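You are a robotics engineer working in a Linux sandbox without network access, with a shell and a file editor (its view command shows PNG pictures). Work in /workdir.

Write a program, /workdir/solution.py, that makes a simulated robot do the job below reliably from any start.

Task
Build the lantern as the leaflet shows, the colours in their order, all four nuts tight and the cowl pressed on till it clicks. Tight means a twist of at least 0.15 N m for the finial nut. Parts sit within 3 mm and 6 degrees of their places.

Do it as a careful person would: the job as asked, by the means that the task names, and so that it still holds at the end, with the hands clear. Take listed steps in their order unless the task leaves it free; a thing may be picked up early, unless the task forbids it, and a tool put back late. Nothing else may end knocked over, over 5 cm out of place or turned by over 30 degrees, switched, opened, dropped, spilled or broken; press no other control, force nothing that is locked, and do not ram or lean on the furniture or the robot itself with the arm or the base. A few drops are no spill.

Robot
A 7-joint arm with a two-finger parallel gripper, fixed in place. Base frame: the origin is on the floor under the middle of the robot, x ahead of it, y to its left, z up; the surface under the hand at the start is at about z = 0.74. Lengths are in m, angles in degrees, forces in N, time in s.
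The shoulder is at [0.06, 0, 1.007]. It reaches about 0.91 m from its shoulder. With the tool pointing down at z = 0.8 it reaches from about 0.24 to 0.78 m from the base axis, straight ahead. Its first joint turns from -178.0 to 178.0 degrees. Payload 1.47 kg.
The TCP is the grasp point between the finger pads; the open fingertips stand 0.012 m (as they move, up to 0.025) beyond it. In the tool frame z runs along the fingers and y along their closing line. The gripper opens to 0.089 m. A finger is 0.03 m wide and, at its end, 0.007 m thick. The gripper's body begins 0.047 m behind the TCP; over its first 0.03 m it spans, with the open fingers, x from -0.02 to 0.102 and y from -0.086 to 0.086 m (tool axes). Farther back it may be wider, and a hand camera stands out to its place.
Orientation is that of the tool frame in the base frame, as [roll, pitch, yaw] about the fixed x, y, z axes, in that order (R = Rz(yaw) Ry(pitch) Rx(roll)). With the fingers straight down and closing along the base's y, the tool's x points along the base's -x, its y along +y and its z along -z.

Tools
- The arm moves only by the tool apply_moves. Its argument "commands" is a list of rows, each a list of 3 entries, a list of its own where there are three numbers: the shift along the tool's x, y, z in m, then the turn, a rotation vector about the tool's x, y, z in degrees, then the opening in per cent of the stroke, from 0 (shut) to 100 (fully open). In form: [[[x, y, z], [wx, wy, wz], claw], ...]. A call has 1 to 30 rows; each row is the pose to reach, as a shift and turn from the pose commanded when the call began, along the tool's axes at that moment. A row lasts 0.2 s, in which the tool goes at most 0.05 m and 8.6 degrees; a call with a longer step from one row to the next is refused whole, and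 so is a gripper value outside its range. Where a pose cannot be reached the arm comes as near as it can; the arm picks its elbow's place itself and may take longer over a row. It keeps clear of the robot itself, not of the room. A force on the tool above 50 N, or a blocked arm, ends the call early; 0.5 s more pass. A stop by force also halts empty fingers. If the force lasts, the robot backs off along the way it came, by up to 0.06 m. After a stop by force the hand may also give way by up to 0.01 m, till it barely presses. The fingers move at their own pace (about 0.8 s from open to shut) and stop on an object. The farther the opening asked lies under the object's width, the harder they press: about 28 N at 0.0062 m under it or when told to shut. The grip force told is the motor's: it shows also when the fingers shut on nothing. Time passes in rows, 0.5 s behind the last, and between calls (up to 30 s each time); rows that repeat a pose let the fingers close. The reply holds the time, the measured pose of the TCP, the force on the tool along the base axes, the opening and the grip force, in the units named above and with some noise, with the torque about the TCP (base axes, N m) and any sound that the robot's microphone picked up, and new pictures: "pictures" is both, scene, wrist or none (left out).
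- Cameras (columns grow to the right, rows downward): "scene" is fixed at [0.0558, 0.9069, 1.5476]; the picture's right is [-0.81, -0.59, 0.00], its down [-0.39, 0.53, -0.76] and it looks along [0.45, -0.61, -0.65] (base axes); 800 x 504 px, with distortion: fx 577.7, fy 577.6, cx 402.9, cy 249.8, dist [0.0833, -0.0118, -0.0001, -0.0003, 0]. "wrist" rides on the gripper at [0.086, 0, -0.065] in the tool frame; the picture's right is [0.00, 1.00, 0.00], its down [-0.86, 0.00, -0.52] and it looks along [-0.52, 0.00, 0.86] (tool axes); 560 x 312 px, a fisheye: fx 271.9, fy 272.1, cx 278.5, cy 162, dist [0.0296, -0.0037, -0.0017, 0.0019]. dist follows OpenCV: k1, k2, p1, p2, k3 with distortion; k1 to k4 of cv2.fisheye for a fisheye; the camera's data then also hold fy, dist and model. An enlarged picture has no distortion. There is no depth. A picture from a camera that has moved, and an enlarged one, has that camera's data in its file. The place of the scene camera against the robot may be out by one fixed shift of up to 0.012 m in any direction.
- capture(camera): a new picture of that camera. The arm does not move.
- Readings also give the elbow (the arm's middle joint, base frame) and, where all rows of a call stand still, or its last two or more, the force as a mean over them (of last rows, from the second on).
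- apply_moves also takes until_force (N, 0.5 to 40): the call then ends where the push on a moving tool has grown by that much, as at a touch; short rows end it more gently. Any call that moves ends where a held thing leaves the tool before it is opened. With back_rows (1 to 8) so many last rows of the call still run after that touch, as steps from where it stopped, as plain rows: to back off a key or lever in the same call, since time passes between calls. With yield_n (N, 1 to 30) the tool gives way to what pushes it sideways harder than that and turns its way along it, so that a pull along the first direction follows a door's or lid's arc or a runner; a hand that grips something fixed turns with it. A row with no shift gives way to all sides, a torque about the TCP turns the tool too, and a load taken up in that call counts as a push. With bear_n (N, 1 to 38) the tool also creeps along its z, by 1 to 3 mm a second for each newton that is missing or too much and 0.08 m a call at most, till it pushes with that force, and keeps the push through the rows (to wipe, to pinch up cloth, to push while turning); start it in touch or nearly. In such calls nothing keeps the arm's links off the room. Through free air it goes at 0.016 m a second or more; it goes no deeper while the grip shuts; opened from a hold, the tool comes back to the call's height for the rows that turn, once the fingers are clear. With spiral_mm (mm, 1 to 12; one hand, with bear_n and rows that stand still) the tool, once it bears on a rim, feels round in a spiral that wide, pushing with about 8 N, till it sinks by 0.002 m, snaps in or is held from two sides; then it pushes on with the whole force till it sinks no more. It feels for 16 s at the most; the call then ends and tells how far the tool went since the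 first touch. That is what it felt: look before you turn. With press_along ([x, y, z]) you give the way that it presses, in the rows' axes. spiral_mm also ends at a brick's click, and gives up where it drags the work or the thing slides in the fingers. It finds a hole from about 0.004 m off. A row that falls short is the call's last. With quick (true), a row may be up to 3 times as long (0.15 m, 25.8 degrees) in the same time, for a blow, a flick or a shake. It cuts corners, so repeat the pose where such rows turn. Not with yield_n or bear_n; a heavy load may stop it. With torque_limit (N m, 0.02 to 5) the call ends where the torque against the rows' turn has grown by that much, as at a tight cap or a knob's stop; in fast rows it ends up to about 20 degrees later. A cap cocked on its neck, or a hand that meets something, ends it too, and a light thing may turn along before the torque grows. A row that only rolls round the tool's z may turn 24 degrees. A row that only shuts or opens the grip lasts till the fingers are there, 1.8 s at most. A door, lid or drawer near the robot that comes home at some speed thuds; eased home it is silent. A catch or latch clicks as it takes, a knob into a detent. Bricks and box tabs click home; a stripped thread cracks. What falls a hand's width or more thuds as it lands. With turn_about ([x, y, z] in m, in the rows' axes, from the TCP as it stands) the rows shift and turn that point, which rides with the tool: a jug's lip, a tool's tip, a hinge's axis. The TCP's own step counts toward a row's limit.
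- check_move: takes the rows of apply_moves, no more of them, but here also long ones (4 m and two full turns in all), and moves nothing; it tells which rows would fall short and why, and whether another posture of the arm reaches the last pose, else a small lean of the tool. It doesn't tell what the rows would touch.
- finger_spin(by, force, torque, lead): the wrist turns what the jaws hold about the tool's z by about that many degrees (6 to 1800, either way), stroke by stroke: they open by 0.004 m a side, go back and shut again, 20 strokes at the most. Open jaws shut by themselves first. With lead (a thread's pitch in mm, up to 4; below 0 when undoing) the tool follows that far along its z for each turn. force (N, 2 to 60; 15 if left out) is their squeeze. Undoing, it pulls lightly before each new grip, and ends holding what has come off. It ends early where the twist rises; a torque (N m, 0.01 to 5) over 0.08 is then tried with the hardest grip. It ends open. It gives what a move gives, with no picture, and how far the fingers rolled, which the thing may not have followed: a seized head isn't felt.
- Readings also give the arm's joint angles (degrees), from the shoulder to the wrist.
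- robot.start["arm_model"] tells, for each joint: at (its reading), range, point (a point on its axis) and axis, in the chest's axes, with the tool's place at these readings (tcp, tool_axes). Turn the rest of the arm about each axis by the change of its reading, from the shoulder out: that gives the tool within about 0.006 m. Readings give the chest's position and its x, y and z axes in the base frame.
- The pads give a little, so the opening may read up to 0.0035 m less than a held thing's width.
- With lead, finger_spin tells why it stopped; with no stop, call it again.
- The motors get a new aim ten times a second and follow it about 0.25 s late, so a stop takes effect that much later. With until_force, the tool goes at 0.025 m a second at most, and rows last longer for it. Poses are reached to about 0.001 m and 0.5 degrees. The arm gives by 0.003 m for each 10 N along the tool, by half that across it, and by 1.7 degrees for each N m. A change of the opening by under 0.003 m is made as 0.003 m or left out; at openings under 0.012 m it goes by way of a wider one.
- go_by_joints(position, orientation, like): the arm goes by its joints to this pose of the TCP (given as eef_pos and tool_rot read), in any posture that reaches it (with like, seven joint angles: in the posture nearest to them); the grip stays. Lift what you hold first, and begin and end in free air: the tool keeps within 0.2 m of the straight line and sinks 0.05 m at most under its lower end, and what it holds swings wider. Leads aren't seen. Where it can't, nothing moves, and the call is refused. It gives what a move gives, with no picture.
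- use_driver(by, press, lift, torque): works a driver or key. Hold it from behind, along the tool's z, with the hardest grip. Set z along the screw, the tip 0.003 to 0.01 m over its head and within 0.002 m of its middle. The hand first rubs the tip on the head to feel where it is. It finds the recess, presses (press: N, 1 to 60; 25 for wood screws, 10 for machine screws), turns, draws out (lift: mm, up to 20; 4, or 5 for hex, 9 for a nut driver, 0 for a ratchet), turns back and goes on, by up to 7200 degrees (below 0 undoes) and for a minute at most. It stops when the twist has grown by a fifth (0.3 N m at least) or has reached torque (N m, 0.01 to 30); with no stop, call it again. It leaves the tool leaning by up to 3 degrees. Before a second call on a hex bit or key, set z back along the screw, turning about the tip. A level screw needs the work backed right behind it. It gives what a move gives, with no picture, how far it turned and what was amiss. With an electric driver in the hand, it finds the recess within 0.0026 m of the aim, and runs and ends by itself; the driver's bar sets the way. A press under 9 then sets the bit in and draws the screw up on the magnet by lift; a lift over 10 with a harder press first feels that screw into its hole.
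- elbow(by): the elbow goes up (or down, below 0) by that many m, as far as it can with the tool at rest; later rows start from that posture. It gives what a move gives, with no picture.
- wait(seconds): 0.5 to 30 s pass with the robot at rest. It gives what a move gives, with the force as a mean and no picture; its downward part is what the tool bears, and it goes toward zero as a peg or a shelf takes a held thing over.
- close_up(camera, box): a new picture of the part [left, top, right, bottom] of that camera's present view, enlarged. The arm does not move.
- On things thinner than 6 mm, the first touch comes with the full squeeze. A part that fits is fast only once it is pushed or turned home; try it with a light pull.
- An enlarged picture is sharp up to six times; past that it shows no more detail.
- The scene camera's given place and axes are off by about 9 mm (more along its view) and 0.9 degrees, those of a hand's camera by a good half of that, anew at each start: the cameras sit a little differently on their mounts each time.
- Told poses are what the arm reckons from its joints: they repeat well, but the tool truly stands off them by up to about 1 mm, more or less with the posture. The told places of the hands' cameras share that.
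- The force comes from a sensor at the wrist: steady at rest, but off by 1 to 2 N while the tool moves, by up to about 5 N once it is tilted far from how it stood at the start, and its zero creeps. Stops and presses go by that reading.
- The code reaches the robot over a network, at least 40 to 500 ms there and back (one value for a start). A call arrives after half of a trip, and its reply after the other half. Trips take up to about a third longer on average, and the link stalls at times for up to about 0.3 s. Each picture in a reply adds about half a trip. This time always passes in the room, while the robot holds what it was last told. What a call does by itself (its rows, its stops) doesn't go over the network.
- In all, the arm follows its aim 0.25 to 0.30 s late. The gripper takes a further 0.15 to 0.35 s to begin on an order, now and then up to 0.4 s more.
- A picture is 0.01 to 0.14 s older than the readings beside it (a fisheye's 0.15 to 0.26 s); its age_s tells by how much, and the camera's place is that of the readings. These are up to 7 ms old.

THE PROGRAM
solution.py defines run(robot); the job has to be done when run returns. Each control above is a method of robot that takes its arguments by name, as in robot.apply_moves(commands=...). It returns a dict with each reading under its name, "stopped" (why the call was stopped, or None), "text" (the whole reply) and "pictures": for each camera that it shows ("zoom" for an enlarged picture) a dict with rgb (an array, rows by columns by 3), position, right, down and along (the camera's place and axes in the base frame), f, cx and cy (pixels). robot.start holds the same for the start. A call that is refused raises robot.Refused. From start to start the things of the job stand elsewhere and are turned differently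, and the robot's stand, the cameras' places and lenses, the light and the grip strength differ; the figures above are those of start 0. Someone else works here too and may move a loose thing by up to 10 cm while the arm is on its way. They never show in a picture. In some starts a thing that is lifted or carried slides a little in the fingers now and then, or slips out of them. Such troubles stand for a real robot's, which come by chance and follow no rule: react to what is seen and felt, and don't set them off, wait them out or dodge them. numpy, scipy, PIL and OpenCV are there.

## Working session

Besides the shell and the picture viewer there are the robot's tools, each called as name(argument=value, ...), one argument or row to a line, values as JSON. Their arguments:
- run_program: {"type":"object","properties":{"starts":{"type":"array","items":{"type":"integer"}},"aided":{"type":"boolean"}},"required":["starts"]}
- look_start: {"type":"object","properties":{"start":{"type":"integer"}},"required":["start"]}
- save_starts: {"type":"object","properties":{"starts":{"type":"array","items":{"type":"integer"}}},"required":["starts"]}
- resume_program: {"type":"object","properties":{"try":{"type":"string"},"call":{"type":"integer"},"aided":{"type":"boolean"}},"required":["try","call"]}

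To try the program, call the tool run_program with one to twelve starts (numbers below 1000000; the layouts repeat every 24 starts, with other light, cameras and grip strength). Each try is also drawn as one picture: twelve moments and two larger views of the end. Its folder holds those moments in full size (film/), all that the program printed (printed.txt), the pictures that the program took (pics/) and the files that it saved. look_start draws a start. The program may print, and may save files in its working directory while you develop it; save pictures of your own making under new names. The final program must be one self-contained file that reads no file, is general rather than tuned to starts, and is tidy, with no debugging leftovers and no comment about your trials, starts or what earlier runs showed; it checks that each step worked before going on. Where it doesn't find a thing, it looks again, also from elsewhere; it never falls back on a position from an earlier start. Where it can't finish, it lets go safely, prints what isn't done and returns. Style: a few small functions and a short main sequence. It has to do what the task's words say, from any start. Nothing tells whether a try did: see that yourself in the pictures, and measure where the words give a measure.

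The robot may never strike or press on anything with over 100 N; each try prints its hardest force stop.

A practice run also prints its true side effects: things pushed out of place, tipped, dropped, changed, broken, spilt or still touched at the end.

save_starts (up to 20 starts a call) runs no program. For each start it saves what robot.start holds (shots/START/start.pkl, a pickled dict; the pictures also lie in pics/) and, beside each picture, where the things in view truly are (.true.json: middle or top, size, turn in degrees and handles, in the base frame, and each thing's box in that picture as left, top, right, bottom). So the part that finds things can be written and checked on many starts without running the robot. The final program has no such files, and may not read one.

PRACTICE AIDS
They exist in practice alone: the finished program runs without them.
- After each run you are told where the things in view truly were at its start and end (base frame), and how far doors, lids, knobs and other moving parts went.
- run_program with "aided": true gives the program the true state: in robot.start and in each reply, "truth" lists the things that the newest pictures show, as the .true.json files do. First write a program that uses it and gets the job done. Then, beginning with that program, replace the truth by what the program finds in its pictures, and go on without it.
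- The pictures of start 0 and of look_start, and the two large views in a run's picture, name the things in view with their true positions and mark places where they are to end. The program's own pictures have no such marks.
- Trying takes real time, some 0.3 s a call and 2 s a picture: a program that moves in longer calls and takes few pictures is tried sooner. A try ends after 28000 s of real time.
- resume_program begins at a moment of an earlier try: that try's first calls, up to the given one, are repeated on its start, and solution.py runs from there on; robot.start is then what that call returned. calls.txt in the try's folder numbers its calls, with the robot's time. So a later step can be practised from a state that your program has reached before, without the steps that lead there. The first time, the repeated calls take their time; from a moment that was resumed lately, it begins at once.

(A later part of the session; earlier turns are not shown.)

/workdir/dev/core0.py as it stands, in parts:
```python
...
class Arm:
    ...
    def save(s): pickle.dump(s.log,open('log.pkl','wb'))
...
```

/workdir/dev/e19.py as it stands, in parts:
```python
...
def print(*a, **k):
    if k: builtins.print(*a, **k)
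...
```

run_program(
  starts=[120,121,122,123,124,125,126,127,128,129,130,131],
)

```text
start 120: the program ran to its end; ended at 1371 s after 298 calls; force stops 0; side effects: none; picture: runs/059_start120/film.png
truly, at the start (base frame, m): candle socket middle [0.415, 0.31, 0.75], turned -162.0 degrees; votive candle middle [0.429, -0.065, 0.767], turned 36.0 degrees; corner post middle [0.768, 0.061, 0.818], turned -87.0 degrees; blue pane middle [0.599, 0.33, 0.802], turned -81.0 degrees; corner post middle [0.771, 0.001, 0.818], turned -87.0 degrees; yellow pane middle [0.5, 0.315, 0.802], turned -81.0 degrees; corner post middle [0.773, -0.058, 0.818], turned -87.0 degrees; red pane middle [0.648, 0.338, 0.802], turned -81.0 degrees; corner post middle [0.776, -0.118, 0.818], turned -87.0 degrees; green pane middle [0.549, 0.323, 0.802], turned -81.0 degrees; lantern roof middle [0.577, 0.546, 0.766], turned -149.0 degrees; finial nut middle [0.364, 0.156, 0.749], turned 130.0 degrees; finial nut middle [0.372, -0.181, 0.749], turned -75.0 degrees; finial nut middle [0.586, -0.024, 0.749], turned 74.0 degrees; finial nut middle [0.512, -0.026, 0.749], turned -81.0 degrees; chimney cowl middle [0.421, 0.126, 0.753], turned -85.0 degrees
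truly, at the end (base frame, m): corner post middle [0.599, 0.198, 0.807], turned -90.0 degrees; blue pane middle [0.503, 0.151, 0.809], turned -90.0 degrees; corner post middle [0.502, 0.198, 0.807], turned -89.0 degrees; corner post middle [0.502, 0.102, 0.807], turned -91.0 degrees; green pane middle [0.55, 0.198, 0.809], turned -180.0 degrees; lantern roof middle [0.55, 0.15, 0.885], turned -180.0 degrees; finial nut middle [0.598, 0.198, 0.875], turned 80.0 degrees; finial nut middle [0.598, 0.102, 0.875], turned -50.0 degrees; finial nut middle [0.502, 0.102, 0.875], turned 66.0 degrees; finial nut middle [0.502, 0.198, 0.875], turned -98.0 degrees; chimney cowl middle [0.55, 0.15, 0.915], turned 141.0 degrees; lantern base middle [0.55, 0.15, 0.807], turned -90.0 degrees; slotted block middle [0.574, 0.327, 0.756], turned -81.0 degrees; post block middle [0.772, -0.028, 0.77], turned -87.0 degrees
The lantern is built.

start 121: the program ran to its end; ended at 1451 s after 311 calls; force stops 0; side effects: none; picture: runs/059_start121/film.png
truly, at the start (base frame, m): candle socket middle [0.683, 0.108, 0.75], turned -48.0 degrees; votive candle middle [0.549, -0.141, 0.767], turned 152.0 degrees; corner post middle [0.59, 0.142, 0.818], turned -91.0 degrees; blue pane middle [0.449, 0.522, 0.802], turned -87.0 degrees; corner post middle [0.588, 0.082, 0.818], turned -91.0 degrees; yellow pane middle [0.349, 0.517, 0.802], turned -87.0 degrees; corner post middle [0.587, 0.022, 0.818], turned -91.0 degrees; red pane middle [0.499, 0.524, 0.802], turned -87.0 degrees; corner post middle [0.585, -0.037, 0.818], turned -91.0 degrees; green pane middle [0.399, 0.519, 0.802], turned -87.0 degrees; lantern roof middle [0.499, 0.71, 0.766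], turned 23.0 degrees; finial nut middle [0.618, 0.429, 0.749], turned 148.0 degrees; finial nut middle [0.65, 0.343, 0.749], turned -148.0 degrees; finial nut middle [0.633, 0.277, 0.749], turned 5.0 degrees; finial nut middle [0.737, -0.083, 0.749], turned -60.0 degrees; chimney cowl middle [0.379, 0.22, 0.753], turned -79.0 degrees
truly, at the end (base frame, m): corner post middle [0.452, 0.252, 0.807], turned -90.0 degrees; blue pane middle [0.452, 0.301, 0.809], turned -90.0 degrees; corner post middle [0.452, 0.348, 0.807], turned 180.0 degrees; corner post middle [0.548, 0.348, 0.807], turned 0.0 degrees; green pane middle [0.5, 0.348, 0.809], turned -180.0 degrees; lantern roof middle [0.501, 0.3, 0.885], turned 90.0 degrees; finial nut middle [0.452, 0.252, 0.875], turned 125.0 degrees; finial nut middle [0.452, 0.348, 0.875], turned 160.0 degrees; finial nut middle [0.548, 0.348, 0.875], turned -2.0 degrees; finial nut middle [0.548, 0.252, 0.875], turned -68.0 degrees; chimney cowl middle [0.501, 0.3, 0.915], turned -34.0 degrees; lantern base middle [0.5, 0.3, 0.807], turned -90.0 degrees; slotted block middle [0.424, 0.521, 0.756], turned -87.0 degrees; post block middle [0.587, 0.052, 0.77], turned -91.0 degrees; leaflet middle [0.813, 0.451, 0.873], turned -87.0 degrees
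The lantern is built.

start 122: the program ran to its end; ended at 1360 s after 291 calls; force stops 0; side effects: none; picture: runs/059_start122/film.png
truly, at the start (base frame, m): candle socket middle [0.391, 0.267, 0.75], turned -25.0 degrees; votive candle middle [0.39, 0.134, 0.767], turned -166.0 degrees; corner post middle [0.605, 0.066, 0.818], turned -85.0 degrees; blue pane middle [0.517, 0.409, 0.802], turned -77.0 degrees; corner post middle [0.61, 0.006, 0.818], turned -85.0 degrees; yellow pane middle [0.42, 0.387, 0.802], turned -77.0 degrees; corner post middle [0.616, -0.054, 0.818], turned -85.0 degrees; red pane middle [0.566, 0.421, 0.802], turned -77.0 degrees; corner post middle [0.621, -0.113, 0.818], turned -85.0 degrees; green pane middle [0.468, 0.398, 0.802], turned -77.0 degrees; lantern roof middle [0.699, 0.567, 0.766], turned -89.0 degrees; finial nut middle [0.724, 0.179, 0.749], turned 128.0 degrees; finial nut middle [0.446, 0.058, 0.749], turned 126.0 degrees; finial nut middle [0.621, -0.188, 0.749], turned -45.0 degrees; finial nut middle [0.492, -0.165, 0.749], turned -68.0 degrees; chimney cowl middle [0.479, -0.081, 0.753], turned -18.0 degrees
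truly, at the end (base frame, m): corner post middle [0.598, 0.248, 0.807], turned -179.0 degrees; blue pane middle [0.502, 0.2, 0.809], turned -90.0 degrees; corner post middle [0.502, 0.248, 0.807], turned 1.0 degrees; corner post middle [0.502, 0.152, 0.807], turned -91.0 degrees; green pane middle [0.549, 0.249, 0.809], turned 180.0 degrees; lantern roof middle [0.55, 0.201, 0.885], turned 180.0 degrees; finial nut middle [0.502, 0.152, 0.875], turned 105.0 degrees; finial nut middle [0.598, 0.248, 0.875], turned 105.0 degrees; finial nut middle [0.502, 0.248, 0.875], turned 10.0 degrees; finial nut middle [0.598, 0.152, 0.875], turned -59.0 degrees; chimney cowl middle [0.55, 0.201, 0.915], turned 25.0 degrees; lantern base middle [0.55, 0.2, 0.807], turned -90.0 degrees; slotted block middle [0.493, 0.404, 0.756], turned -77.0 degrees; post block middle [0.612, -0.024, 0.77], turned -85.0 degrees
The lantern is built.

start 123: the program ran to its end; ended at 655 s after 319 calls; force stops 0; side effects: none; picture: runs/059_start123/film.png
truly, at the start (base frame, m): candle socket middle [0.677, 0.093, 0.75], turned -19.0 degrees; votive candle middle [0.444, -0.318, 0.767], turned 32.0 degrees; corner post middle [0.627, -0.01, 0.818], turned -96.0 degrees; blue pane middle [0.437, 0.35, 0.802], turned -73.0 degrees; corner post middle [0.621, -0.07, 0.818], turned -96.0 degrees; yellow pane middle [0.342, 0.321, 0.802], turned -73.0 degrees; corner post middle [0.616, -0.129, 0.818], turned -96.0 degrees; red pane middle [0.485, 0.365, 0.802], turned -73.0 degrees; corner post middle [0.61, -0.189, 0.818], turned -96.0 degrees; green pane middle [0.389, 0.335, 0.802], turned -73.0 degrees; lantern roof middle [0.589, 0.582, 0.766], turned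 153.0 degrees; finial nut middle [0.328, 0.062, 0.749], turned -107.0 degrees; finial nut middle [0.47, -0.008, 0.749], turned 160.0 degrees; finial nut middle [0.487, -0.2, 0.749], turned 70.0 degrees; finial nut middle [0.385, -0.057, 0.749], turned 159.0 degrees; chimney cowl middle [0.431, -0.157, 0.753], turned -93.0 degrees
truly, at the end (base frame, m): candle socket middle [0.5, 0.15, 0.764], turned -18.0 degrees; votive candle middle [0.501, 0.15, 0.785], turned 95.0 degrees; corner post middle [0.548, 0.102, 0.807], turned -90.0 degrees; blue pane middle [0.437, 0.35, 0.802], turned -73.0 degrees; corner post middle [0.548, 0.198, 0.807], turned 0.0 degrees; yellow pane middle [0.339, 0.32, 0.802], turned -73.0 degrees; corner post middle [0.452, 0.198, 0.807], turned 0.0 degrees; red pane middle [0.485, 0.365, 0.802], turned -73.0 degrees; corner post middle [0.452, 0.102, 0.807], turned -90.0 degrees; green pane middle [0.364, 0.328, 0.812], turned -73.0 degrees; lantern roof middle [0.589, 0.582, 0.766], turned 153.0 degrees; finial nut middle [0.328, 0.062, 0.749], turned -107.0 degrees; finial nut middle [0.47, -0.008, 0.749], turned 160.0 degrees; finial nut middle [0.487, -0.2, 0.749], turned 70.0 degrees; finial nut middle [0.385, -0.057, 0.749], turned 159.0 degrees; chimney cowl middle [0.431, -0.157, 0.753], turned -93.0 degrees
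Setback with the green pane: the arm was stopped: stopped in row 5: the held thing left the tool; the commanded pose is now the measured one
Setback with the green pane: the hand cannot get at the green pane
Setback with the green pane: the green pane is not where it was seen
Setback with the green pane: the green pane is not where it was seen
Setback with the green pane: the green pane is not where it was seen
Setback with the green pane: the green pane is not where it was seen
Setback with the green pane: the green pane is not where it was seen
Setback with the green pane: the green pane is not where it was seen
Setback with the green pane: the green pane is not where it was seen
Setback with the green pane: the green pane is not where it was seen
Stopped: the green pane could not be fitted. Not fitted: green pane, red pane, yellow pane, blue pane, roof, nut, nut, nut, nut, cowl

start 124: the program ran to its end; ended at 1533 s after 345 calls; force stops 0; side effects: none; picture: runs/059_start124/film.png
truly, at the start (base frame, m): candle socket middle [0.753, 0.094, 0.75], turned 48.0 degrees; votive candle middle [0.463, -0.243, 0.767], turned 117.0 degrees; corner post middle [0.667, -0.117, 0.818], turned -68.0 degrees; blue pane middle [0.54, 0.279, 0.802], turned -104.0 degrees; corner post middle [0.69, -0.173, 0.818], turned -68.0 degrees; yellow pane middle [0.443, 0.303, 0.802], turned -104.0 degrees; corner post middle [0.712, -0.228, 0.818], turned -68.0 degrees; red pane middle [0.589, 0.267, 0.802], turned -104.0 degrees; corner post middle [0.734, -0.284, 0.818], turned -68.0 degrees; green pane middle [0.492, 0.291, 0.802], turned -104.0 degrees; lantern roof middle [0.629, 0.464, 0.766], turned -99.0 degrees; finial nut middle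 [0.543, -0.057, 0.749], turned 39.0 degrees; finial nut middle [0.61, -0.037, 0.749], turned -129.0 degrees; finial nut middle [0.51, -0.372, 0.749], turned 122.0 degrees; finial nut middle [0.445, -0.018, 0.749], turned 61.0 degrees; chimney cowl middle [0.536, -0.304, 0.753], turned -122.0 degrees
truly, at the end (base frame, m): blue pane middle [0.552, 0.101, 0.809], turned -90.0 degrees; corner post middle [0.648, 0.052, 0.807], turned -2.0 degrees; yellow pane middle [0.6, 0.053, 0.809], turned -180.0 degrees; corner post middle [0.552, 0.148, 0.807], turned 2.0 degrees; corner post middle [0.552, 0.052, 0.807], turned -92.0 degrees; lantern roof middle [0.601, 0.1, 0.885], turned -90.0 degrees; finial nut middle [0.648, 0.052, 0.875], turned 23.0 degrees; finial nut middle [0.552, 0.148, 0.875], turned -61.0 degrees; finial nut middle [0.552, 0.052, 0.875], turned 155.0 degrees; finial nut middle [0.648, 0.148, 0.875], turned 55.0 degrees; chimney cowl middle [0.601, 0.1, 0.915], turned -77.0 degrees; lantern base middle [0.6, 0.1, 0.807], turned -90.0 degrees; slotted block middle [0.516, 0.285, 0.756], turned -104.0 degrees
Setback with the nut: the nut has been moved
The lantern is built.

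start 125: the program ran to its end; ended at 1997 s after 599 calls; force stops 0; side effects: none; picture: runs/059_start125/film.png
truly, at the start (base frame, m): candle socket middle [0.445, 0.18, 0.75], turned 28.0 degrees; votive candle middle [0.685, -0.123, 0.767], turned -3.0 degrees; corner post middle [0.648, 0.135, 0.818], turned -83.0 degrees; blue pane middle [0.553, 0.474, 0.802], turned -80.0 degrees; corner post middle [0.655, 0.075, 0.818], turned -83.0 degrees; yellow pane middle [0.455, 0.456, 0.802], turned -80.0 degrees; corner post middle [0.662, 0.016, 0.818], turned -83.0 degrees; red pane middle [0.603, 0.482, 0.802], turned -80.0 degrees; corner post middle [0.669, -0.044, 0.818], turned -83.0 degrees; green pane middle [0.504, 0.465, 0.802], turned -80.0 degrees; lantern roof middle [0.47, 0.695, 0.766], turned 136.0 degrees; finial nut middle [0.368, 0.293, 0.749], turned 112.0 degrees; finial nut middle [0.369, -0.15, 0.749], turned 53.0 degrees; finial nut middle [0.569, 0.136, 0.749], turned -132.0 degrees; finial nut middle [0.432, 0.266, 0.749], turned -135.0 degrees; chimney cowl middle [0.558, 0.043, 0.753], turned -145.0 degrees
truly, at the end (base frame, m): corner post middle [0.598, 0.348, 0.807], turned 177.0 degrees; corner post middle [0.502, 0.348, 0.807], turned -90.0 degrees; yellow pane middle [0.55, 0.253, 0.809], turned -180.0 degrees; corner post middle [0.598, 0.252, 0.807], turned 0.0 degrees; corner post middle [0.502, 0.252, 0.807], turned -90.0 degrees; green pane middle [0.549, 0.348, 0.809], turned -180.0 degrees; lantern roof middle [0.55, 0.3, 0.885], turned 90.0 degrees; finial nut middle [0.598, 0.252, 0.875], turned 148.0 degrees; finial nut middle [0.598, 0.348, 0.875], turned 80.0 degrees;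 finial nut middle [0.502, 0.252, 0.875], turned -140.0 degrees; finial nut middle [0.502, 0.348, 0.875], turned 113.0 degrees; chimney cowl middle [0.548, 0.199, 0.753], turned 135.0 degrees; post block middle [0.658, 0.045, 0.77], turned -83.0 degrees; lantern base middle [0.55, 0.3, 0.807], turned -90.0 degrees
Setback with the nut: the arm was stopped: stopped in row 6: the held thing left the tool; the commanded pose is now the measured one
Setback with the cowl: the arm was stopped: stopped in row 13: the held thing left the tool; the commanded pose is now the measured one
Setback with the cowl: the hand cannot get at the cowl
Setback with the cowl: the hand cannot get at the cowl
Setback with the cowl: the hand cannot get at the cowl
Setback with the cowl: the hand cannot get at the cowl
Setback with the cowl: the hand cannot get at the cowl
Setback with the cowl: the hand cannot get at the cowl
Setback with the cowl: the hand cannot get at the cowl
Setback with the cowl: the hand cannot get at the cowl
Setback with the cowl: the hand cannot get at the cowl
Stopped: the cowl could not be fitted. Not fitted: cowl

start 126: the program ran to its end; ended at 1435 s after 319 calls; force stops 0; side effects: none; picture: runs/059_start126/film.png
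truly, at the start (base frame, m): candle socket middle [0.425, -0.143, 0.75], turned 89.0 degrees; votive candle middle [0.338, 0.088, 0.767], turned 63.0 degrees; corner post middle [0.588, -0.039, 0.818], turned -98.0 degrees; blue pane middle [0.49, 0.289, 0.802], turned -101.0 degrees; corner post middle [0.579, -0.099, 0.818], turned -98.0 degrees; yellow pane middle [0.392, 0.309, 0.802], turned -101.0 degrees; corner post middle [0.571, -0.158, 0.818], turned -98.0 degrees; red pane middle [0.539, 0.279, 0.802], turned -101.0 degrees; corner post middle [0.562, -0.217, 0.818], turned -98.0 degrees; green pane middle [0.441, 0.299, 0.802], turned -101.0 degrees; lantern roof middle [0.488, 0.477, 0.766], turned -69.0 degrees; finial nut middle [0.382, 0.186, 0.749], turned 70.0 degrees; finial nut middle [0.389, 0.018, 0.749], turned -5.0 degrees; finial nut middle [0.727, 0.115, 0.749], turned 124.0 degrees; finial nut middle [0.362, -0.201, 0.749], turned -17.0 degrees; chimney cowl middle [0.375, -0.041, 0.753], turned 36.0 degrees
truly, at the end (base frame, m): blue pane middle [0.452, 0.1, 0.809], turned -90.0 degrees; corner post middle [0.548, 0.148, 0.807], turned 0.0 degrees; corner post middle [0.452, 0.148, 0.807], turned 0.0 degrees; corner post middle [0.452, 0.052, 0.807], turned -90.0 degrees; green pane middle [0.5, 0.148, 0.809], turned -180.0 degrees; lantern roof middle [0.5, 0.1, 0.885], turned -90.0 degrees; finial nut middle [0.452, 0.148, 0.875], turned 32.0 degrees; finial nut middle [0.548, 0.148, 0.875], turned 5.0 degrees; finial nut middle [0.452, 0.052, 0.875], turned 100.0 degrees; finial nut middle [0.548, 0.052, 0.875], turned -10.0 degrees; chimney cowl middle [0.5, 0.1, 0.915], turned 51.0 degrees; lantern base middle [0.5,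 0.1, 0.807], turned -90.0 degrees; slotted block middle [0.466, 0.294, 0.756], turned -101.0 degrees; post block middle [0.575, -0.128, 0.77], turned -98.0 degrees
The lantern is built.

start 127: the program ran to its end; ended at 1521 s after 364 calls; force stops 0; side effects: none; picture: runs/059_start127/film.png
truly, at the start (base frame, m): candle socket middle [0.492, 0.025, 0.75], turned 103.0 degrees; votive candle middle [0.784, 0.022, 0.767], turned 93.0 degrees; corner post middle [0.63, 0.016, 0.818], turned -89.0 degrees; blue pane middle [0.504, 0.375, 0.802], turned -103.0 degrees; corner post middle [0.631, -0.044, 0.818], turned -89.0 degrees; yellow pane middle [0.407, 0.398, 0.802], turned -103.0 degrees; corner post middle [0.632, -0.104, 0.818], turned -89.0 degrees; red pane middle [0.553, 0.364, 0.802], turned -103.0 degrees; corner post middle [0.634, -0.164, 0.818], turned -89.0 degrees; green pane middle [0.456, 0.386, 0.802], turned -103.0 degrees; lantern roof middle [0.539, 0.614, 0.766], turned -40.0 degrees; finial nut middle [0.707, 0.206, 0.749], turned 31.0 degrees; finial nut middle [0.419, -0.1, 0.749], turned -31.0 degrees; finial nut middle [0.777, -0.12, 0.749], turned 137.0 degrees; finial nut middle [0.693, 0.096, 0.749], turned 68.0 degrees; chimney cowl middle [0.405, 0.248, 0.753], turned 152.0 degrees
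truly, at the end (base frame, m): corner post middle [0.598, 0.248, 0.807], turned -180.0 degrees; blue pane middle [0.503, 0.2, 0.809], turned -90.0 degrees; corner post middle [0.502, 0.248, 0.807], turned 1.0 degrees; corner post middle [0.502, 0.152, 0.807], turned -91.0 degrees; green pane middle [0.55, 0.248, 0.809], turned 180.0 degrees; lantern roof middle [0.55, 0.2, 0.885], turned -90.0 degrees; finial nut middle [0.502, 0.248, 0.875], turned -5.0 degrees; finial nut middle [0.598, 0.248, 0.875], turned -21.0 degrees; finial nut middle [0.502, 0.152, 0.875], turned 140.0 degrees; finial nut middle [0.598, 0.152, 0.875], turned 31.0 degrees; chimney cowl middle [0.55, 0.2, 0.915], turned 31.0 degrees; lantern base middle [0.55, 0.2, 0.807], turned -90.0 degrees; slotted block middle [0.48, 0.381, 0.756], turned -103.0 degrees; post block middle [0.631, -0.074, 0.77], turned -89.0 degrees
Setback with the socket: the socket has been moved
Setback with the socket: the arm was stopped: stopped in row 5: the held thing left the tool; the commanded pose is now the measured one
The lantern is built.

start 128: the program ran to its end; ended at 1796 s after 463 calls; force stops 0; side effects: none; picture: runs/059_start128/film.png
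truly, at the start (base frame, m): candle socket middle [0.419, -0.136, 0.75], turned 59.0 degrees; votive candle middle [0.468, 0.099, 0.767], turned 13.0 degrees; corner post middle [0.662, 0.075, 0.818], turned -102.0 degrees; blue pane middle [0.502, 0.468, 0.802], turned -67.0 degrees; corner post middle [0.649, 0.016, 0.818], turned -102.0 degrees; yellow pane middle [0.41, 0.429, 0.802], turned -67.0 degrees; corner post middle [0.636, -0.042, 0.818], turned -102.0 degrees; red pane middle [0.548, 0.488, 0.802], turned -67.0 degrees; corner post middle [0.623, -0.101, 0.818], turned -102.0 degrees; green pane middle [0.456, 0.449, 0.802], turned -67.0 degrees; lantern roof middle [0.493, 0.643, 0.766], turned -1.0 degrees; finial nut middle [0.434, 0.167, 0.749], turned 101.0 degrees; finial nut middle [0.447, -0.06, 0.749], turned 67.0 degrees; finial nut middle [0.748, 0.203, 0.749], turned 94.0 degrees; finial nut middle [0.525, -0.079, 0.749], turned -25.0 degrees; chimney cowl middle [0.423, 0.281, 0.753], turned 114.0 degrees
truly, at the end (base frame, m): corner post middle [0.502, 0.202, 0.807], turned -90.0 degrees; blue pane middle [0.502, 0.251, 0.809], turned -90.0 degrees; corner post middle [0.502, 0.298, 0.807], turned -179.0 degrees; corner post middle [0.598, 0.298, 0.807], turned -179.0 degrees; green pane middle [0.55, 0.299, 0.809], turned 180.0 degrees; lantern roof middle [0.549, 0.251, 0.885], turned 0.0 degrees; finial nut middle [0.598, 0.202, 0.875], turned 94.0 degrees; finial nut middle [0.598, 0.298, 0.875], turned 91.0 degrees; finial nut middle [0.502, 0.202, 0.875], turned 71.0 degrees; finial nut middle [0.502, 0.298, 0.875], turned -111.0 degrees; chimney cowl middle [0.549, 0.251, 0.915], turned -7.0 degrees; lantern base middle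 [0.55, 0.25, 0.807], turned -90.0 degrees; slotted block middle [0.479, 0.458, 0.756], turned -67.0 degrees; post block middle [0.642, -0.013, 0.77], turned -102.0 degrees
Setback with the nut: the arm was stopped: stopped in row 5: the held thing left the tool; the commanded pose is now the measured one
Setback with the nut: the arm was stopped: stopped in row 13: the held thing left the tool; the commanded pose is now the measured one
Setback with the nut: the arm was stopped: stopped in row 5: the held thing left the tool; the commanded pose is now the measured one
The lantern is built.

start 129: the program ran to its end; ended at 1404 s after 321 calls; force stops 0; side effects: none; picture: runs/059_start129/film.png
truly, at the start (base frame, m): candle socket middle [0.36, 0.168, 0.75], turned -149.0 degrees; votive candle middle [0.73, -0.071, 0.767], turned -78.0 degrees; corner post middle [0.614, 0.001, 0.818], turned -91.0 degrees; blue pane middle [0.568, 0.3, 0.802], turned -91.0 degrees; corner post middle [0.613, -0.059, 0.818], turned -91.0 degrees; yellow pane middle [0.468, 0.302, 0.802], turned -91.0 degrees; corner post middle [0.612, -0.119, 0.818], turned -91.0 degrees; red pane middle [0.618, 0.299, 0.802], turned -91.0 degrees; corner post middle [0.611, -0.179, 0.818], turned -91.0 degrees; green pane middle [0.518, 0.301, 0.802], turned -91.0 degrees; lantern roof middle [0.625, 0.466, 0.766], turned -96.0 degrees; finial nut middle [0.453, -0.186, 0.749], turned -47.0 degrees; finial nut middle [0.427, 0.101, 0.749], turned 104.0 degrees; finial nut middle [0.731, -0.143, 0.749], turned 62.0 degrees; finial nut middle [0.683, 0.12, 0.749], turned -171.0 degrees; chimney cowl middle [0.424, -0.033, 0.753], turned -27.0 degrees
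truly, at the end (base frame, m): corner post middle [0.598, 0.102, 0.807], turned -90.0 degrees; blue pane middle [0.502, 0.15, 0.809], turned -90.0 degrees; yellow pane middle [0.55, 0.102, 0.809], turned 180.0 degrees; corner post middle [0.502, 0.198, 0.807], turned 0.0 degrees; corner post middle [0.502, 0.102, 0.807], turned -90.0 degrees; lantern roof middle [0.551, 0.15, 0.885], turned -90.0 degrees; finial nut middle [0.598, 0.102, 0.875], turned -24.0 degrees; finial nut middle [0.598, 0.198, 0.875], turned -53.0 degrees; finial nut middle [0.502, 0.102, 0.875], turned 68.0 degrees; finial nut middle [0.502, 0.198, 0.875], turned 152.0 degrees; chimney cowl middle [0.551, 0.15, 0.915], turned -11.0 degrees; lantern base middle [0.55, 0.15, 0.807], turned -90.0 degrees; slotted block middle [0.542, 0.3, 0.756], turned -91.0 degrees; post block middle [0.612, -0.089, 0.77], turned -91.0 degrees; leaflet middle [0.849, 0.345, 0.873], turned -80.0 degrees
The lantern is built.

start 130: the program ran to its end; ended at 1459 s after 319 calls; force stops 0; side effects: none; picture: runs/059_start130/film.png
truly, at the start (base frame, m): candle socket middle [0.424, 0.09, 0.75], turned 139.0 degrees; votive candle middle [0.549, -0.142, 0.767], turned -44.0 degrees; corner post middle [0.648, 0.031, 0.818], turned -89.0 degrees; blue pane middle [0.554, 0.435, 0.802], turned -82.0 degrees; corner post middle [0.648, -0.029, 0.818], turned -89.0 degrees; yellow pane middle [0.454, 0.421, 0.802], turned -82.0 degrees; corner post middle [0.649, -0.089, 0.818], turned -89.0 degrees; red pane middle [0.603, 0.441, 0.802], turned -82.0 degrees; corner post middle [0.65, -0.149, 0.818], turned -89.0 degrees; green pane middle [0.504, 0.428, 0.802], turned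 -82.0 degrees; lantern roof middle [0.467, 0.645, 0.766], turned -32.0 degrees; finial nut middle [0.571, 0.141, 0.749], turned -108.0 degrees; finial nut middle [0.756, 0.011, 0.749], turned 127.0 degrees; finial nut middle [0.403, 0.219, 0.749], turned -80.0 degrees; finial nut middle [0.769, 0.229, 0.749], turned -37.0 degrees; chimney cowl middle [0.501, -0.068, 0.753], turned -106.0 degrees
truly, at the end (base frame, m): corner post middle [0.598, 0.297, 0.807], turned -180.0 degrees; blue pane middle [0.502, 0.249, 0.809], turned -90.0 degrees; corner post middle [0.502, 0.298, 0.807], turned 0.0 degrees; corner post middle [0.502, 0.202, 0.807], turned -90.0 degrees; green pane middle [0.55, 0.297, 0.809], turned 180.0 degrees; lantern roof middle [0.55, 0.25, 0.885], turned -90.0 degrees; finial nut middle [0.598, 0.202, 0.875], turned -25.0 degrees; finial nut middle [0.502, 0.298, 0.875], turned 107.0 degrees; finial nut middle [0.598, 0.298, 0.875], turned 153.0 degrees; finial nut middle [0.502, 0.202, 0.875], turned -59.0 degrees; chimney cowl middle [0.55, 0.25, 0.915], turned -61.0 degrees; lantern base middle [0.55, 0.25, 0.807], turned -90.0 degrees; slotted block middle [0.529, 0.431, 0.756], turned -82.0 degrees
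The lantern is built.

start 131: the program ran to its end; ended at 1443 s after 324 calls; force stops 0; side effects: none; picture: runs/059_start131/film.png
truly, at the start (base frame, m): candle socket middle [0.447, 0.051, 0.75], turned 7.0 degrees; votive candle middle [0.44, 0.113, 0.767], turned 11.0 degrees; corner post middle [0.701, 0.067, 0.818], turned -102.0 degrees; blue pane middle [0.578, 0.401, 0.802], turned -88.0 degrees; corner post middle [0.688, 0.008, 0.818], turned -102.0 degrees; yellow pane middle [0.478, 0.398, 0.802], turned -88.0 degrees; corner post middle [0.676, -0.051, 0.818], turned -102.0 degrees; red pane middle [0.628, 0.403, 0.802], turned -88.0 degrees; corner post middle [0.664, -0.11, 0.818], turned -102.0 degrees; green pane middle [0.528, 0.4, 0.802], turned -88.0 degrees; lantern roof middle [0.583, 0.588, 0.766], turned 52.0 degrees; finial nut middle [0.403, -0.023, 0.749], turned -101.0 degrees; finial nut middle [0.419, -0.192, 0.749], turned -124.0 degrees; finial nut middle [0.57, 0.092, 0.749], turned -67.0 degrees; finial nut middle [0.661, 0.175, 0.749], turned -134.0 degrees; chimney cowl middle [0.637, -0.209, 0.753], turned -13.0 degrees
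truly, at the end (base frame, m): corner post middle [0.501, 0.202, 0.807], turned -91.0 degrees; blue pane middle [0.501, 0.251, 0.809], turned -90.0 degrees; corner post middle [0.502, 0.298, 0.807], turned -180.0 degrees; corner post middle [0.598, 0.298, 0.807], turned 180.0 degrees; green pane middle [0.55, 0.298, 0.809], turned 179.0 degrees; lantern roof middle [0.55, 0.25, 0.885], turned 0.0 degrees; finial nut middle [0.598, 0.298, 0.875], turned -92.0 degrees; finial nut middle [0.598, 0.202, 0.875], turned -115.0 degrees; finial nut middle [0.502, 0.298, 0.875], turned -87.0 degrees; finial nut middle [0.502, 0.202, 0.875], turned -96.0 degrees; chimney cowl middle [0.55, 0.25, 0.915], turned 32.0 degrees; lantern base middle [0.55, 0.25, 0.807], turned -90.0 degrees; slotted block middle [0.553, 0.4, 0.756], turned -88.0 degrees; leaflet middle [0.838, 0.42, 0.873], turned -83.0 degrees
The lantern is built.
```

```bash
cd /workdir && sed -n '20,$p' src/p1* && cat src/p6*
```

```text
class OutOfReach(Setback):
    """The arm did not get to a pose."""


class DeadEnd(Exception):
    """The job cannot go on."""


# ---------------------------------------------------------------- geometry

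def pose(shift=(0, 0, 0), turn=(0, 0, 0)):
    """4 x 4 pose (or a stack of them) from a shift and a rotation vector in degrees."""
    shift = np.asarray(shift, float)
    result = np.zeros(shift.shape[:-1] + (4, 4))
    result[..., :3, :3] = Rotation.from_rotvec(np.array(turn, float), degrees=True).as_matrix()
    result[..., :3, 3] = shift
    result[..., 3, 3] = 1
    return result


def six(frame):
    """The shift and the rotation vector of a pose."""
    return np.r_[frame[:3, 3], Rotation.from_matrix(frame[:3, :3]).as_rotvec(degrees=True)]


def nudge(change):
    return pose(change[..., :3], change[..., 3:])


def apply(frame, points):
    return points @ np.swapaxes(frame[..., :3, :3], -1, -2) + frame[..., None, :3, 3]


def raised(frame, height):
    return pose((0, 0, height)) @ frame


def at_height(frame, height):
    return raised(frame, height - frame[2, 3])


def wrap(angle, period=360):
    return (angle + period / 2) % period - period / 2


def heading(frame):
    """The turn about the vertical, read from the frame's y axis."""
    return np.degrees(np.arctan2(-frame[0, 1], frame[1, 1]))


def lean(frame):
    """How far the frame's z axis leans from the vertical."""
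    return np.degrees(np.arccos(np.clip(frame[2, 2], -1, 1)))


def askew(frame):
    return lean(frame) > 3


def fallen(frame):
    return lean(frame) > 45


def tool_pose(point, yaw, tilt=0.0):
    """Fingers down and camera toward yaw; a tilt swings the fingers toward the camera's side."""
    return pose(point, (0, 0, yaw)) @ pose(turn=(180, 0, 0)) @ pose(turn=(0, tilt, 0))


def to_polar(tool):
    """A tool pose as bearing and distance from the shoulder, height, roll and tilt."""
    x, y, _ = tool[:3, 3] - SHOULDER
    bearing, yaw = np.degrees(np.arctan2(y, x)), heading(tool) + 180
    tilt = np.degrees(np.arctan2(tool[2, 0], -tool[2, 2]))
    return np.array([bearing, np.hypot(x, y), tool[2, 3], wrap(yaw - bearing), tilt])


def from_polar(bearing, distance, height, roll, tilt):
    angle = np.radians(bearing)
    point = (SHOULDER[0] + distance * np.cos(angle), distance * np.sin(angle), height)
    return tool_pose(point, bearing + roll, tilt)


def ring(radius, z, centre=(0, 0), count=32):
    """A level circle of points; lengths in mm, the result in m."""
    angle = np.arange(count) * 2 * np.pi / count
    return MM * np.c_[centre[0] + radius * np.cos(angle), centre[1] + radius * np.sin(angle),
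                      np.full(count, z)]


def oblong(half_x, half_y, z, centre=(0, 0)):
    """The corners of a level rectangle; lengths in mm, the result in m."""
    return MM * np.array([(centre[0] + a * half_x, centre[1] + b * half_y, z)
                          for a, b in ((1, 1), (-1, 1), (-1, -1), (1, -1))])


def lattice(xs, ys, zs, step=5):
    """Points that fill a box; lengths in mm, the result in m."""
    axes = [np.linspace(low, high, int(np.ceil((high - low) / step)) + 1) for low, high in (xs, ys, zs)]
    return MM * np.stack(np.meshgrid(*axes), -1).reshape(-1, 3)


# ---------------------------------------------------------------- choosing how to hold things

TILTS = (-31, 66)           # how far the tool may tilt near the table
HOPELESS = 100              # the price of what cannot be done


def wrist(tool):
    """Where the arm's wrist joint stands for a pose of the tool."""
    flange = tool[:3, 3] - 0.247 * tool[:3, 2]
    inward = SHOULDER - flange
    inward -= (inward @ tool[:3, 2]) * tool[:3, 2]
    return flange + 0.076 * inward / norm(inward)


def overreach(tool):
    """By how much the pose lies beyond the arm's comfortable reach; below zero within it."""
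    return norm(wrist(tool) - SHOULDER) - 0.622


def strain(tool):
    """A price for stretching the arm beyond its comfortable reach."""
    return (max(overreach(tool), 0) / 0.004) ** 2 + HOPELESS * (overreach(tool) > 0.023)


def within_reach(tool):
    """The pose, drawn in toward the shoulder as far as need be."""
    place = to_polar(tool)
    while overreach(from_polar(*place)) > 0 and place[1] > 0.3:
        place[1] -= 2 * MM
    return from_polar(*place)


def climb(tool, height):
    """The way up from a pose to a height: straight, as long as the arm reaches."""
    levels = np.linspace(tool[2, 3], max(height, tool[2, 3]), 5)[1:]
    return [within_reach(at_height(tool, level)) for level in levels]


def above_table(tool, width, table):
    """The pose, raised as far as the hand needs to grip at this width without touching the table."""
    corners = np.vstack([lattice(*box, step=999) for box in finger_boxes(width) + BODY_BOXES])
    return raised(tool, max(0, table + 1.5 * MM - apply(tool, corners)[:, 2].min()))


def clearance(tool, opening, obstacles):
    """The least distance from the hand and the wrist to the obstacles' points."""
    joint = wrist(tool)
    room = min(norm(obstacles - joint, axis=1).min() - 0.095, joint[2] - TABLE - 0.055)
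    points = apply(inv(tool), obstacles[norm(obstacles - tool[:3, 3], axis=1) < 0.3])[:, None] / MM
    boxes = np.array(finger_boxes(opening) + BODY_BOXES)
    outside = np.maximum(boxes[..., 0] - points, points - boxes[..., 1])
    return (MM * (norm(np.maximum(outside, 0), axis=-1) + np.minimum(outside.max(axis=-1), 0))).min(initial=room)


def awkwardness(tool, rise, opening, obstacles):
    """A price for a pose from which the tool has to rise straight: high if it is out of reach or
    cramped, a little if it is rolled or tilted, and more if the tilt stretches the wrist out."""
    _, _, _, roll, tilt = to_polar(tool)
    backed_off = tool @ pose((0, 0, -0.05))
    price = (roll / 100) ** 2 + 10 * (abs(roll) > 150) + abs(tilt) / 10
    price += (max(0, tilt * np.cos(np.radians(roll)) - 25) / 10) ** 2
    price += max(strain(tool), strain(backed_off), strain(raised(tool, rise)))
    price += HOPELESS * (abs(roll) > 168 or not TILTS[0] < tilt < TILTS[1])
    if price < HOPELESS:
        room = min(clearance(tool, opening, obstacles), clearance(backed_off, opening, obstacles))
        price += (max(0, 0.014 - room) / 0.003) ** 2 + HOPELESS * (room < 0)
    return price


def grasp(kind, frame, yaw, tilt):
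    """The tool pose at which the pads lie on the part's band, or on its waist if it has fallen over."""
    low, high = np.multiply(kind.band, MM)
    tip = finger_reach(kind.width * MM)
    if fallen(frame):
        waist = apply(frame, np.array([[0, 0, max(low, high / 2)]]))[0]
        tool = tool_pose(waist, yaw, tilt) @ pose((0, 0, 0.009 - tip))
        return above_table(tool, kind.width * MM, apply(frame, kind.outline)[:, 2].min())
    foot, middle = apply(frame, np.array([[0, 0, low], [0, 0, (low + high) / 2]]))
    tool = tool_pose(middle, yaw, tilt) @ pose((0.3 * tilt * MM, 0, (high - low) / 2 - tip))
    corners = apply(tool, np.array([[-0.015, 0, tip], [0.015, 0, tip]]))
    return raised(tool, foot[2] - corners[:, 2].min())


def likenesses(frame, period):
    """The poses in which a part of this period looks the same as in the given one."""
    return [frame @ pose(turn=(0, 0, turn)) for turn in np.arange(0, 360, period or 15)]


def cheapest(options):
    return min(options, key=lambda option: option[0])


def best_seating(kind, seat, held, obstacles):
    """The price and the pose of the seat's likeness that the hand can best put the held part in."""
    rise, opening = kind.travel * MM + kind.slack, (kind.width + 10) * MM
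    return cheapest([(awkwardness(frame @ inv(held), rise, opening, obstacles), frame)
                     for frame in likenesses(seat, kind.period)])


def best_parking(load, spots, obstacles):
    """The price and the pose in which the load is best put on one of the spots: as upright as can be."""
    kind, options = load.kind, []
    for rank, spot in enumerate(spots):
        for angle, place in product(kind.leans, likenesses(spot, 0)):
            if angle < lean(load.origin) + 20:
                frame = place @ kind.resting(angle)
                tool = above_table(frame @ inv(load.held), kind.width * MM, spot[2, 3])
                price = rank / 3 + angle / 3 + awkwardness(tool, 0.05, (kind.width + 12) * MM, obstacles)
                options.append((price, frame))
    return cheapest(options)


def sequel(kind, frame, seat, tool, obstacles):
    """A price for what has to follow a grasp: righting the part, taking it anew, or seating it."""
    tilt = to_polar(tool)[4]
    if fallen(frame):
        righting = (lean(frame) if lean(frame) < 135 else 90) * np.sign(-tool[:3, 1] @ frame[:3, 1])
        return 30 * (not TILTS[0] < tilt + righting < TILTS[1])
    if askew(frame):
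        return 40 * abs(tool[:3, 1] @ frame[:3, 2])
    if kind.period:
        return best_seating(kind, seat, inv(tool) @ frame, obstacles)[0]
    return 8 * (abs(tilt) > 2)


def best_grasp(kind, frame, seat, obstacles):
    """The price, yaw and tilt of the best way to take a part, and its pose as that grasp sees it."""
    if abs(frame[2, 2]) > 0.85:
        ways = [(heading(like), frame if kind is ROOF else like)
                for like in likenesses(frame, 0 if kind is ROOF else kind.period)]
    else:
        ends = [frame] + [frame @ pose((0, 0, kind.height), (180, 0, 0))] * (kind is POST)
        ways = [(heading(end) + turn, end) for end in ends for turn in (0, 180)]
    options = []
    for tilt in sorted(range(-30, 61, 5), key=abs):
        for yaw, like in ways:
            tool = grasp(kind, like, yaw, tilt)
            price = awkwardness(tool, kind.lift * MM, (kind.width + 14) * MM, obstacles)
            if price < HOPELESS:
                price += sequel(kind, like, seat, tool, obstacles)
            options.append((price, yaw, tilt, like))
        if cheapest(options)[0] < abs(tilt) / 10 + 0.5:
            break
    return cheapest(options)
```

```bash
cd /workdir && ls runs/059_start123/film runs/059_start123/pics | tail -32 | tr '\n' ' '; python - <<'P'
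from PIL import Image
import glob
a=sorted(glob.glob('/workdir/runs/059_start123/film/*'))[-1]
b=sorted(glob.glob('/workdir/runs/059_start125/film/*'))[-1]
print(a,b,Image.open(a).size)
P
```

```text
326_wrist.json 326_wrist.png 328_wrist.json 328_wrist.png 330_wrist.json 330_wrist.png 332_wrist.json 332_wrist.png 334_wrist.json 334_wrist.png 336_wrist.json 336_wrist.png 339_zoom.json 339_zoom.png 343_wrist.json 343_wrist.png 346_wrist.json 346_wrist.png 348_wrist.json 348_wrist.png 350_wrist.json 350_wrist.png 352_wrist.json 352_wrist.png 354_wrist.json 354_wrist.png 356_wrist.json 356_wrist.png 358_wrist.json 358_wrist.png 361_zoom.json 361_zoom.png /workdir/runs/059_start123/film/11_655s.png /workdir/runs/059_start125/film/11_1997s.png (640, 400)
```

```bash
cd /workdir && python - <<'P'
from PIL import Image
import glob
a=Image.open('runs/059_start123/pics/361_zoom.png').convert('RGB'); a.thumbnail((560,420))
z=sorted(glob.glob('runs/059_start125/pics/*zoom.png'))[-2:]
ims=[a]+[Image.open(p).convert('RGB') for p in z]
f=Image.open('runs/059_start123/film/11_655s.png').crop((200,100,440,300)).resize((480,400))
for i in ims: i.thumbnail((420,400))
ims=[f]+ims
W=sum(i.width for i in ims); m=Image.new('RGB',(W,400)); x=0
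for i in ims: m.paste(i,(x,0)); x+=i.width
m.save('v/fail59.png'); print(m.size)
P
sed -n '1,/^def circle_base/p' src/p5*
```

```text
(1680, 400)
# ---------------------------------------------------------------- finding things on the table

# Ranges of lightness, strength of colour and hue, all measured against the table's colour.
MATERIALS = {"table": ((-0.6, 0.5), (-1, 0.07), (-999, 999)), "black": ((-9, -0.8), (-1, 0.3), (-999, 999)),
             "paper": ((-0.3, 9), (0.07, 0.35), (10, 75)), "wax": ((0.15, 9), (0.1, 0.45), (40, 85)),
             "copper": ((-9, 9), (0.45, 9), (32, 54)), "brass": ((-9, 9), (0.3, 9), (60, 88)),
             "yellow": ((-9, 9), (0.4, 9), (60, 82)), "green": ((-9, 9), (0.2, 9), (84, 165)),
             "blue": ((-9, 9), (0.2, 9), (-130, -25)), "red": ((-9, 9), (0.4, 9), (-15, 33)),
             "wood": ((-0.7, 0.7), (0.35, 0.9), (44, 64))}


def log_colours(view):
    return np.log(cv2.GaussianBlur(view.rgb + np.float32(8), (0, 0), 0.7))


def table_colour(views, centre):
    """The commonest colour in the arm's working range toward the centre."""
    facing = pose((SHOULDER[0], 0, TABLE), (0, 0, to_polar(pose(centre))[0]))
    points = apply(facing, lattice((380, 700), (-300, 300), (0, 0), 25))
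    colours = np.vstack([sample(log_colours(view), view.pixels(points))[view.sees(view.pixels(points))]
                         for view in views])
    red, green, blue = colours.T
    traits = np.c_[red - green, blue - green, green / 8]
    alike = norm(traits[:, None] - traits, axis=2) < 0.05
    return np.median(colours[alike[np.argmax(alike.sum(axis=1))]], axis=0)


def materials(view, colour):
    """For each material, the pixels that show it."""
    red, green, blue = np.moveaxis(log_colours(view) - colour, -1, 0)
    traits = green, np.hypot(red - green, green - blue), np.degrees(np.arctan2(green - blue, red - green))
    masks = {name: np.all([(low < trait) & (trait < high) for trait, (low, high) in zip(traits, ranges)], axis=0)
             for name, ranges in MATERIALS.items()}
    masks.update({"not " + name: ~mask for name, mask in masks.items()})
    return {name: mask * view.free for name, mask in masks.items()}


class Survey:
    """Maps of what the table holds, made from several pictures."""
    CELL = 0.004

    def __init__(self, views, centre):
        self.views, self.spots, self.maps = views, {}, {}
        steps = np.arange(-0.7, 0.7, self.CELL)
        self.grid = np.dstack(np.meshgrid(centre[0] + steps, centre[1] + steps, 0.0))
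        self.colour = table_colour(views, centre)
        self.masks = [materials(view, self.colour) for view in views]
        top = cv2.morphologyEx(np.uint8(self.share("table", TABLE) > 0.5), cv2.MORPH_OPEN, np.ones((9, 9)))
        patches = cv2.findContours(top, cv2.RETR_EXTERNAL, cv2.CHAIN_APPROX_SIMPLE)[0]
        outline = cv2.convexHull(np.vstack([patch for patch in patches if cv2.contourArea(patch) > top.sum() / 20]))
        self.room = cv2.erode(cv2.fillConvexPoly(np.zeros_like(top), outline, 1), np.ones((7, 7)))
        self.room[norm((self.grid - SHOULDER)[..., :2], axis=2) > 0.92] = 0

    def share(self, material, height):
        """For each cell, the share of the pictures that show this material at this height."""
        level = round(height / self.CELL)
        if level not in self.spots:
            self.spots[level] = [np.float32(view.pixels(self.grid + (0, 0, level * self.CELL))) for view in self.views]
        if (material, level) not in self.maps:
            shown = sum(sample(masks[material], spots) for masks, spots in zip(self.masks, self.spots[level]))
            seen = sum(sample(view.free, spots) for view, spots in zip(self.views, self.spots[level]))
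            self.maps[material, level] = shown / np.maximum(seen, 1)
        return self.maps[material, level]

    def fit(self, looks, stance):
        """For each cell, how well the pictures agree with a part that stands or lies there in this way."""
        score = np.float32(self.room | (looks is LEAFLET.looks))
        for material, points in looks:
            score *= sum(np.roll(self.share(material, z), (-round(y / self.CELL), -round(x / self.CELL)), (0, 1))
                         for x, y, z in apply(stance, points)) / len(points)
        return cv2.GaussianBlur(score, (0, 0), 0.6)

    def occupy(self, points):
        """Rule out the room that these points take up."""
        for column, row in np.rint((points[:, :2] - self.grid[0, 0, :2]) / self.CELL).astype(int):
            cv2.circle(self.room, (column, row), 3, 0, -1)

    def find(self, kind, count, doubts=()):
        """The likeliest poses of such parts; other guises and doubted places count for less."""
        guises = [(pose((0, 0, kind.rest * MM)), kind.period * (kind is not POST), kind.looks), *kind.guises]
        ways = [(looks, pose((0, 0, TABLE), (0, 0, yaw)) @ stance)
                for stance, period, looks in guises for yaw in range(0, max(period, 1), 4)]
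        scores = np.array([self.fit(looks, stance) * (1 if looks is kind.looks else 0.5) for looks, stance in ways])
        best, found = scores.max(axis=0), []
        if doubts:
            best[np.any([norm(self.grid[..., :2] - place[:2], axis=2) < 0.05 for place in doubts], axis=0)] *= 0.6
        while len(found) < count and best.max() > 0.12:
            cell = np.unravel_index(np.argmax(best), best.shape)
            log("  find", kind.name, "%.2f" % best[cell], self.grid[cell].round(3), "lean %.0f" % lean(ways[scores.argmax(axis=0)[cell]][1]), level=2)  #dbg
            found.append(pose(self.grid[cell]) @ ways[scores.argmax(axis=0)[cell]][1])
            self.occupy(apply(found[-1], kind.bulk))
            best *= self.room
        return found


def look_round(hand, centre, shift):
    """Pictures of the whole table, from far and near by turns; shift moves the viewpoints."""
    bearings = to_polar(tool_pose(centre, 0))[0] + np.arange(-60, 46, 15) + 5 * shift
    if to_polar(hand.aim)[0] > bearings.mean():
        bearings = bearings[::-1]
    views = []
    for k, bearing in enumerate(bearings):
        distance, tilt = (0.47, 38) if k % 2 else (0.39, 26)
        hand.head_for(from_polar(bearing, distance + 0.03 * shift, HIGH, 0, tilt))
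        views.append(hand.look())
    return views


def viewpoint(point, distance, yaw, tilt):
    """The tool pose from which the camera sees the point at this distance, clear of the fingers."""
    sight = np.array([0.086, 0, -0.065]) + distance * np.array([-0.4, 0, 0.917])
    return tool_pose(point, yaw, tilt) @ pose(-sight)


def circle_base(hand, base):
```

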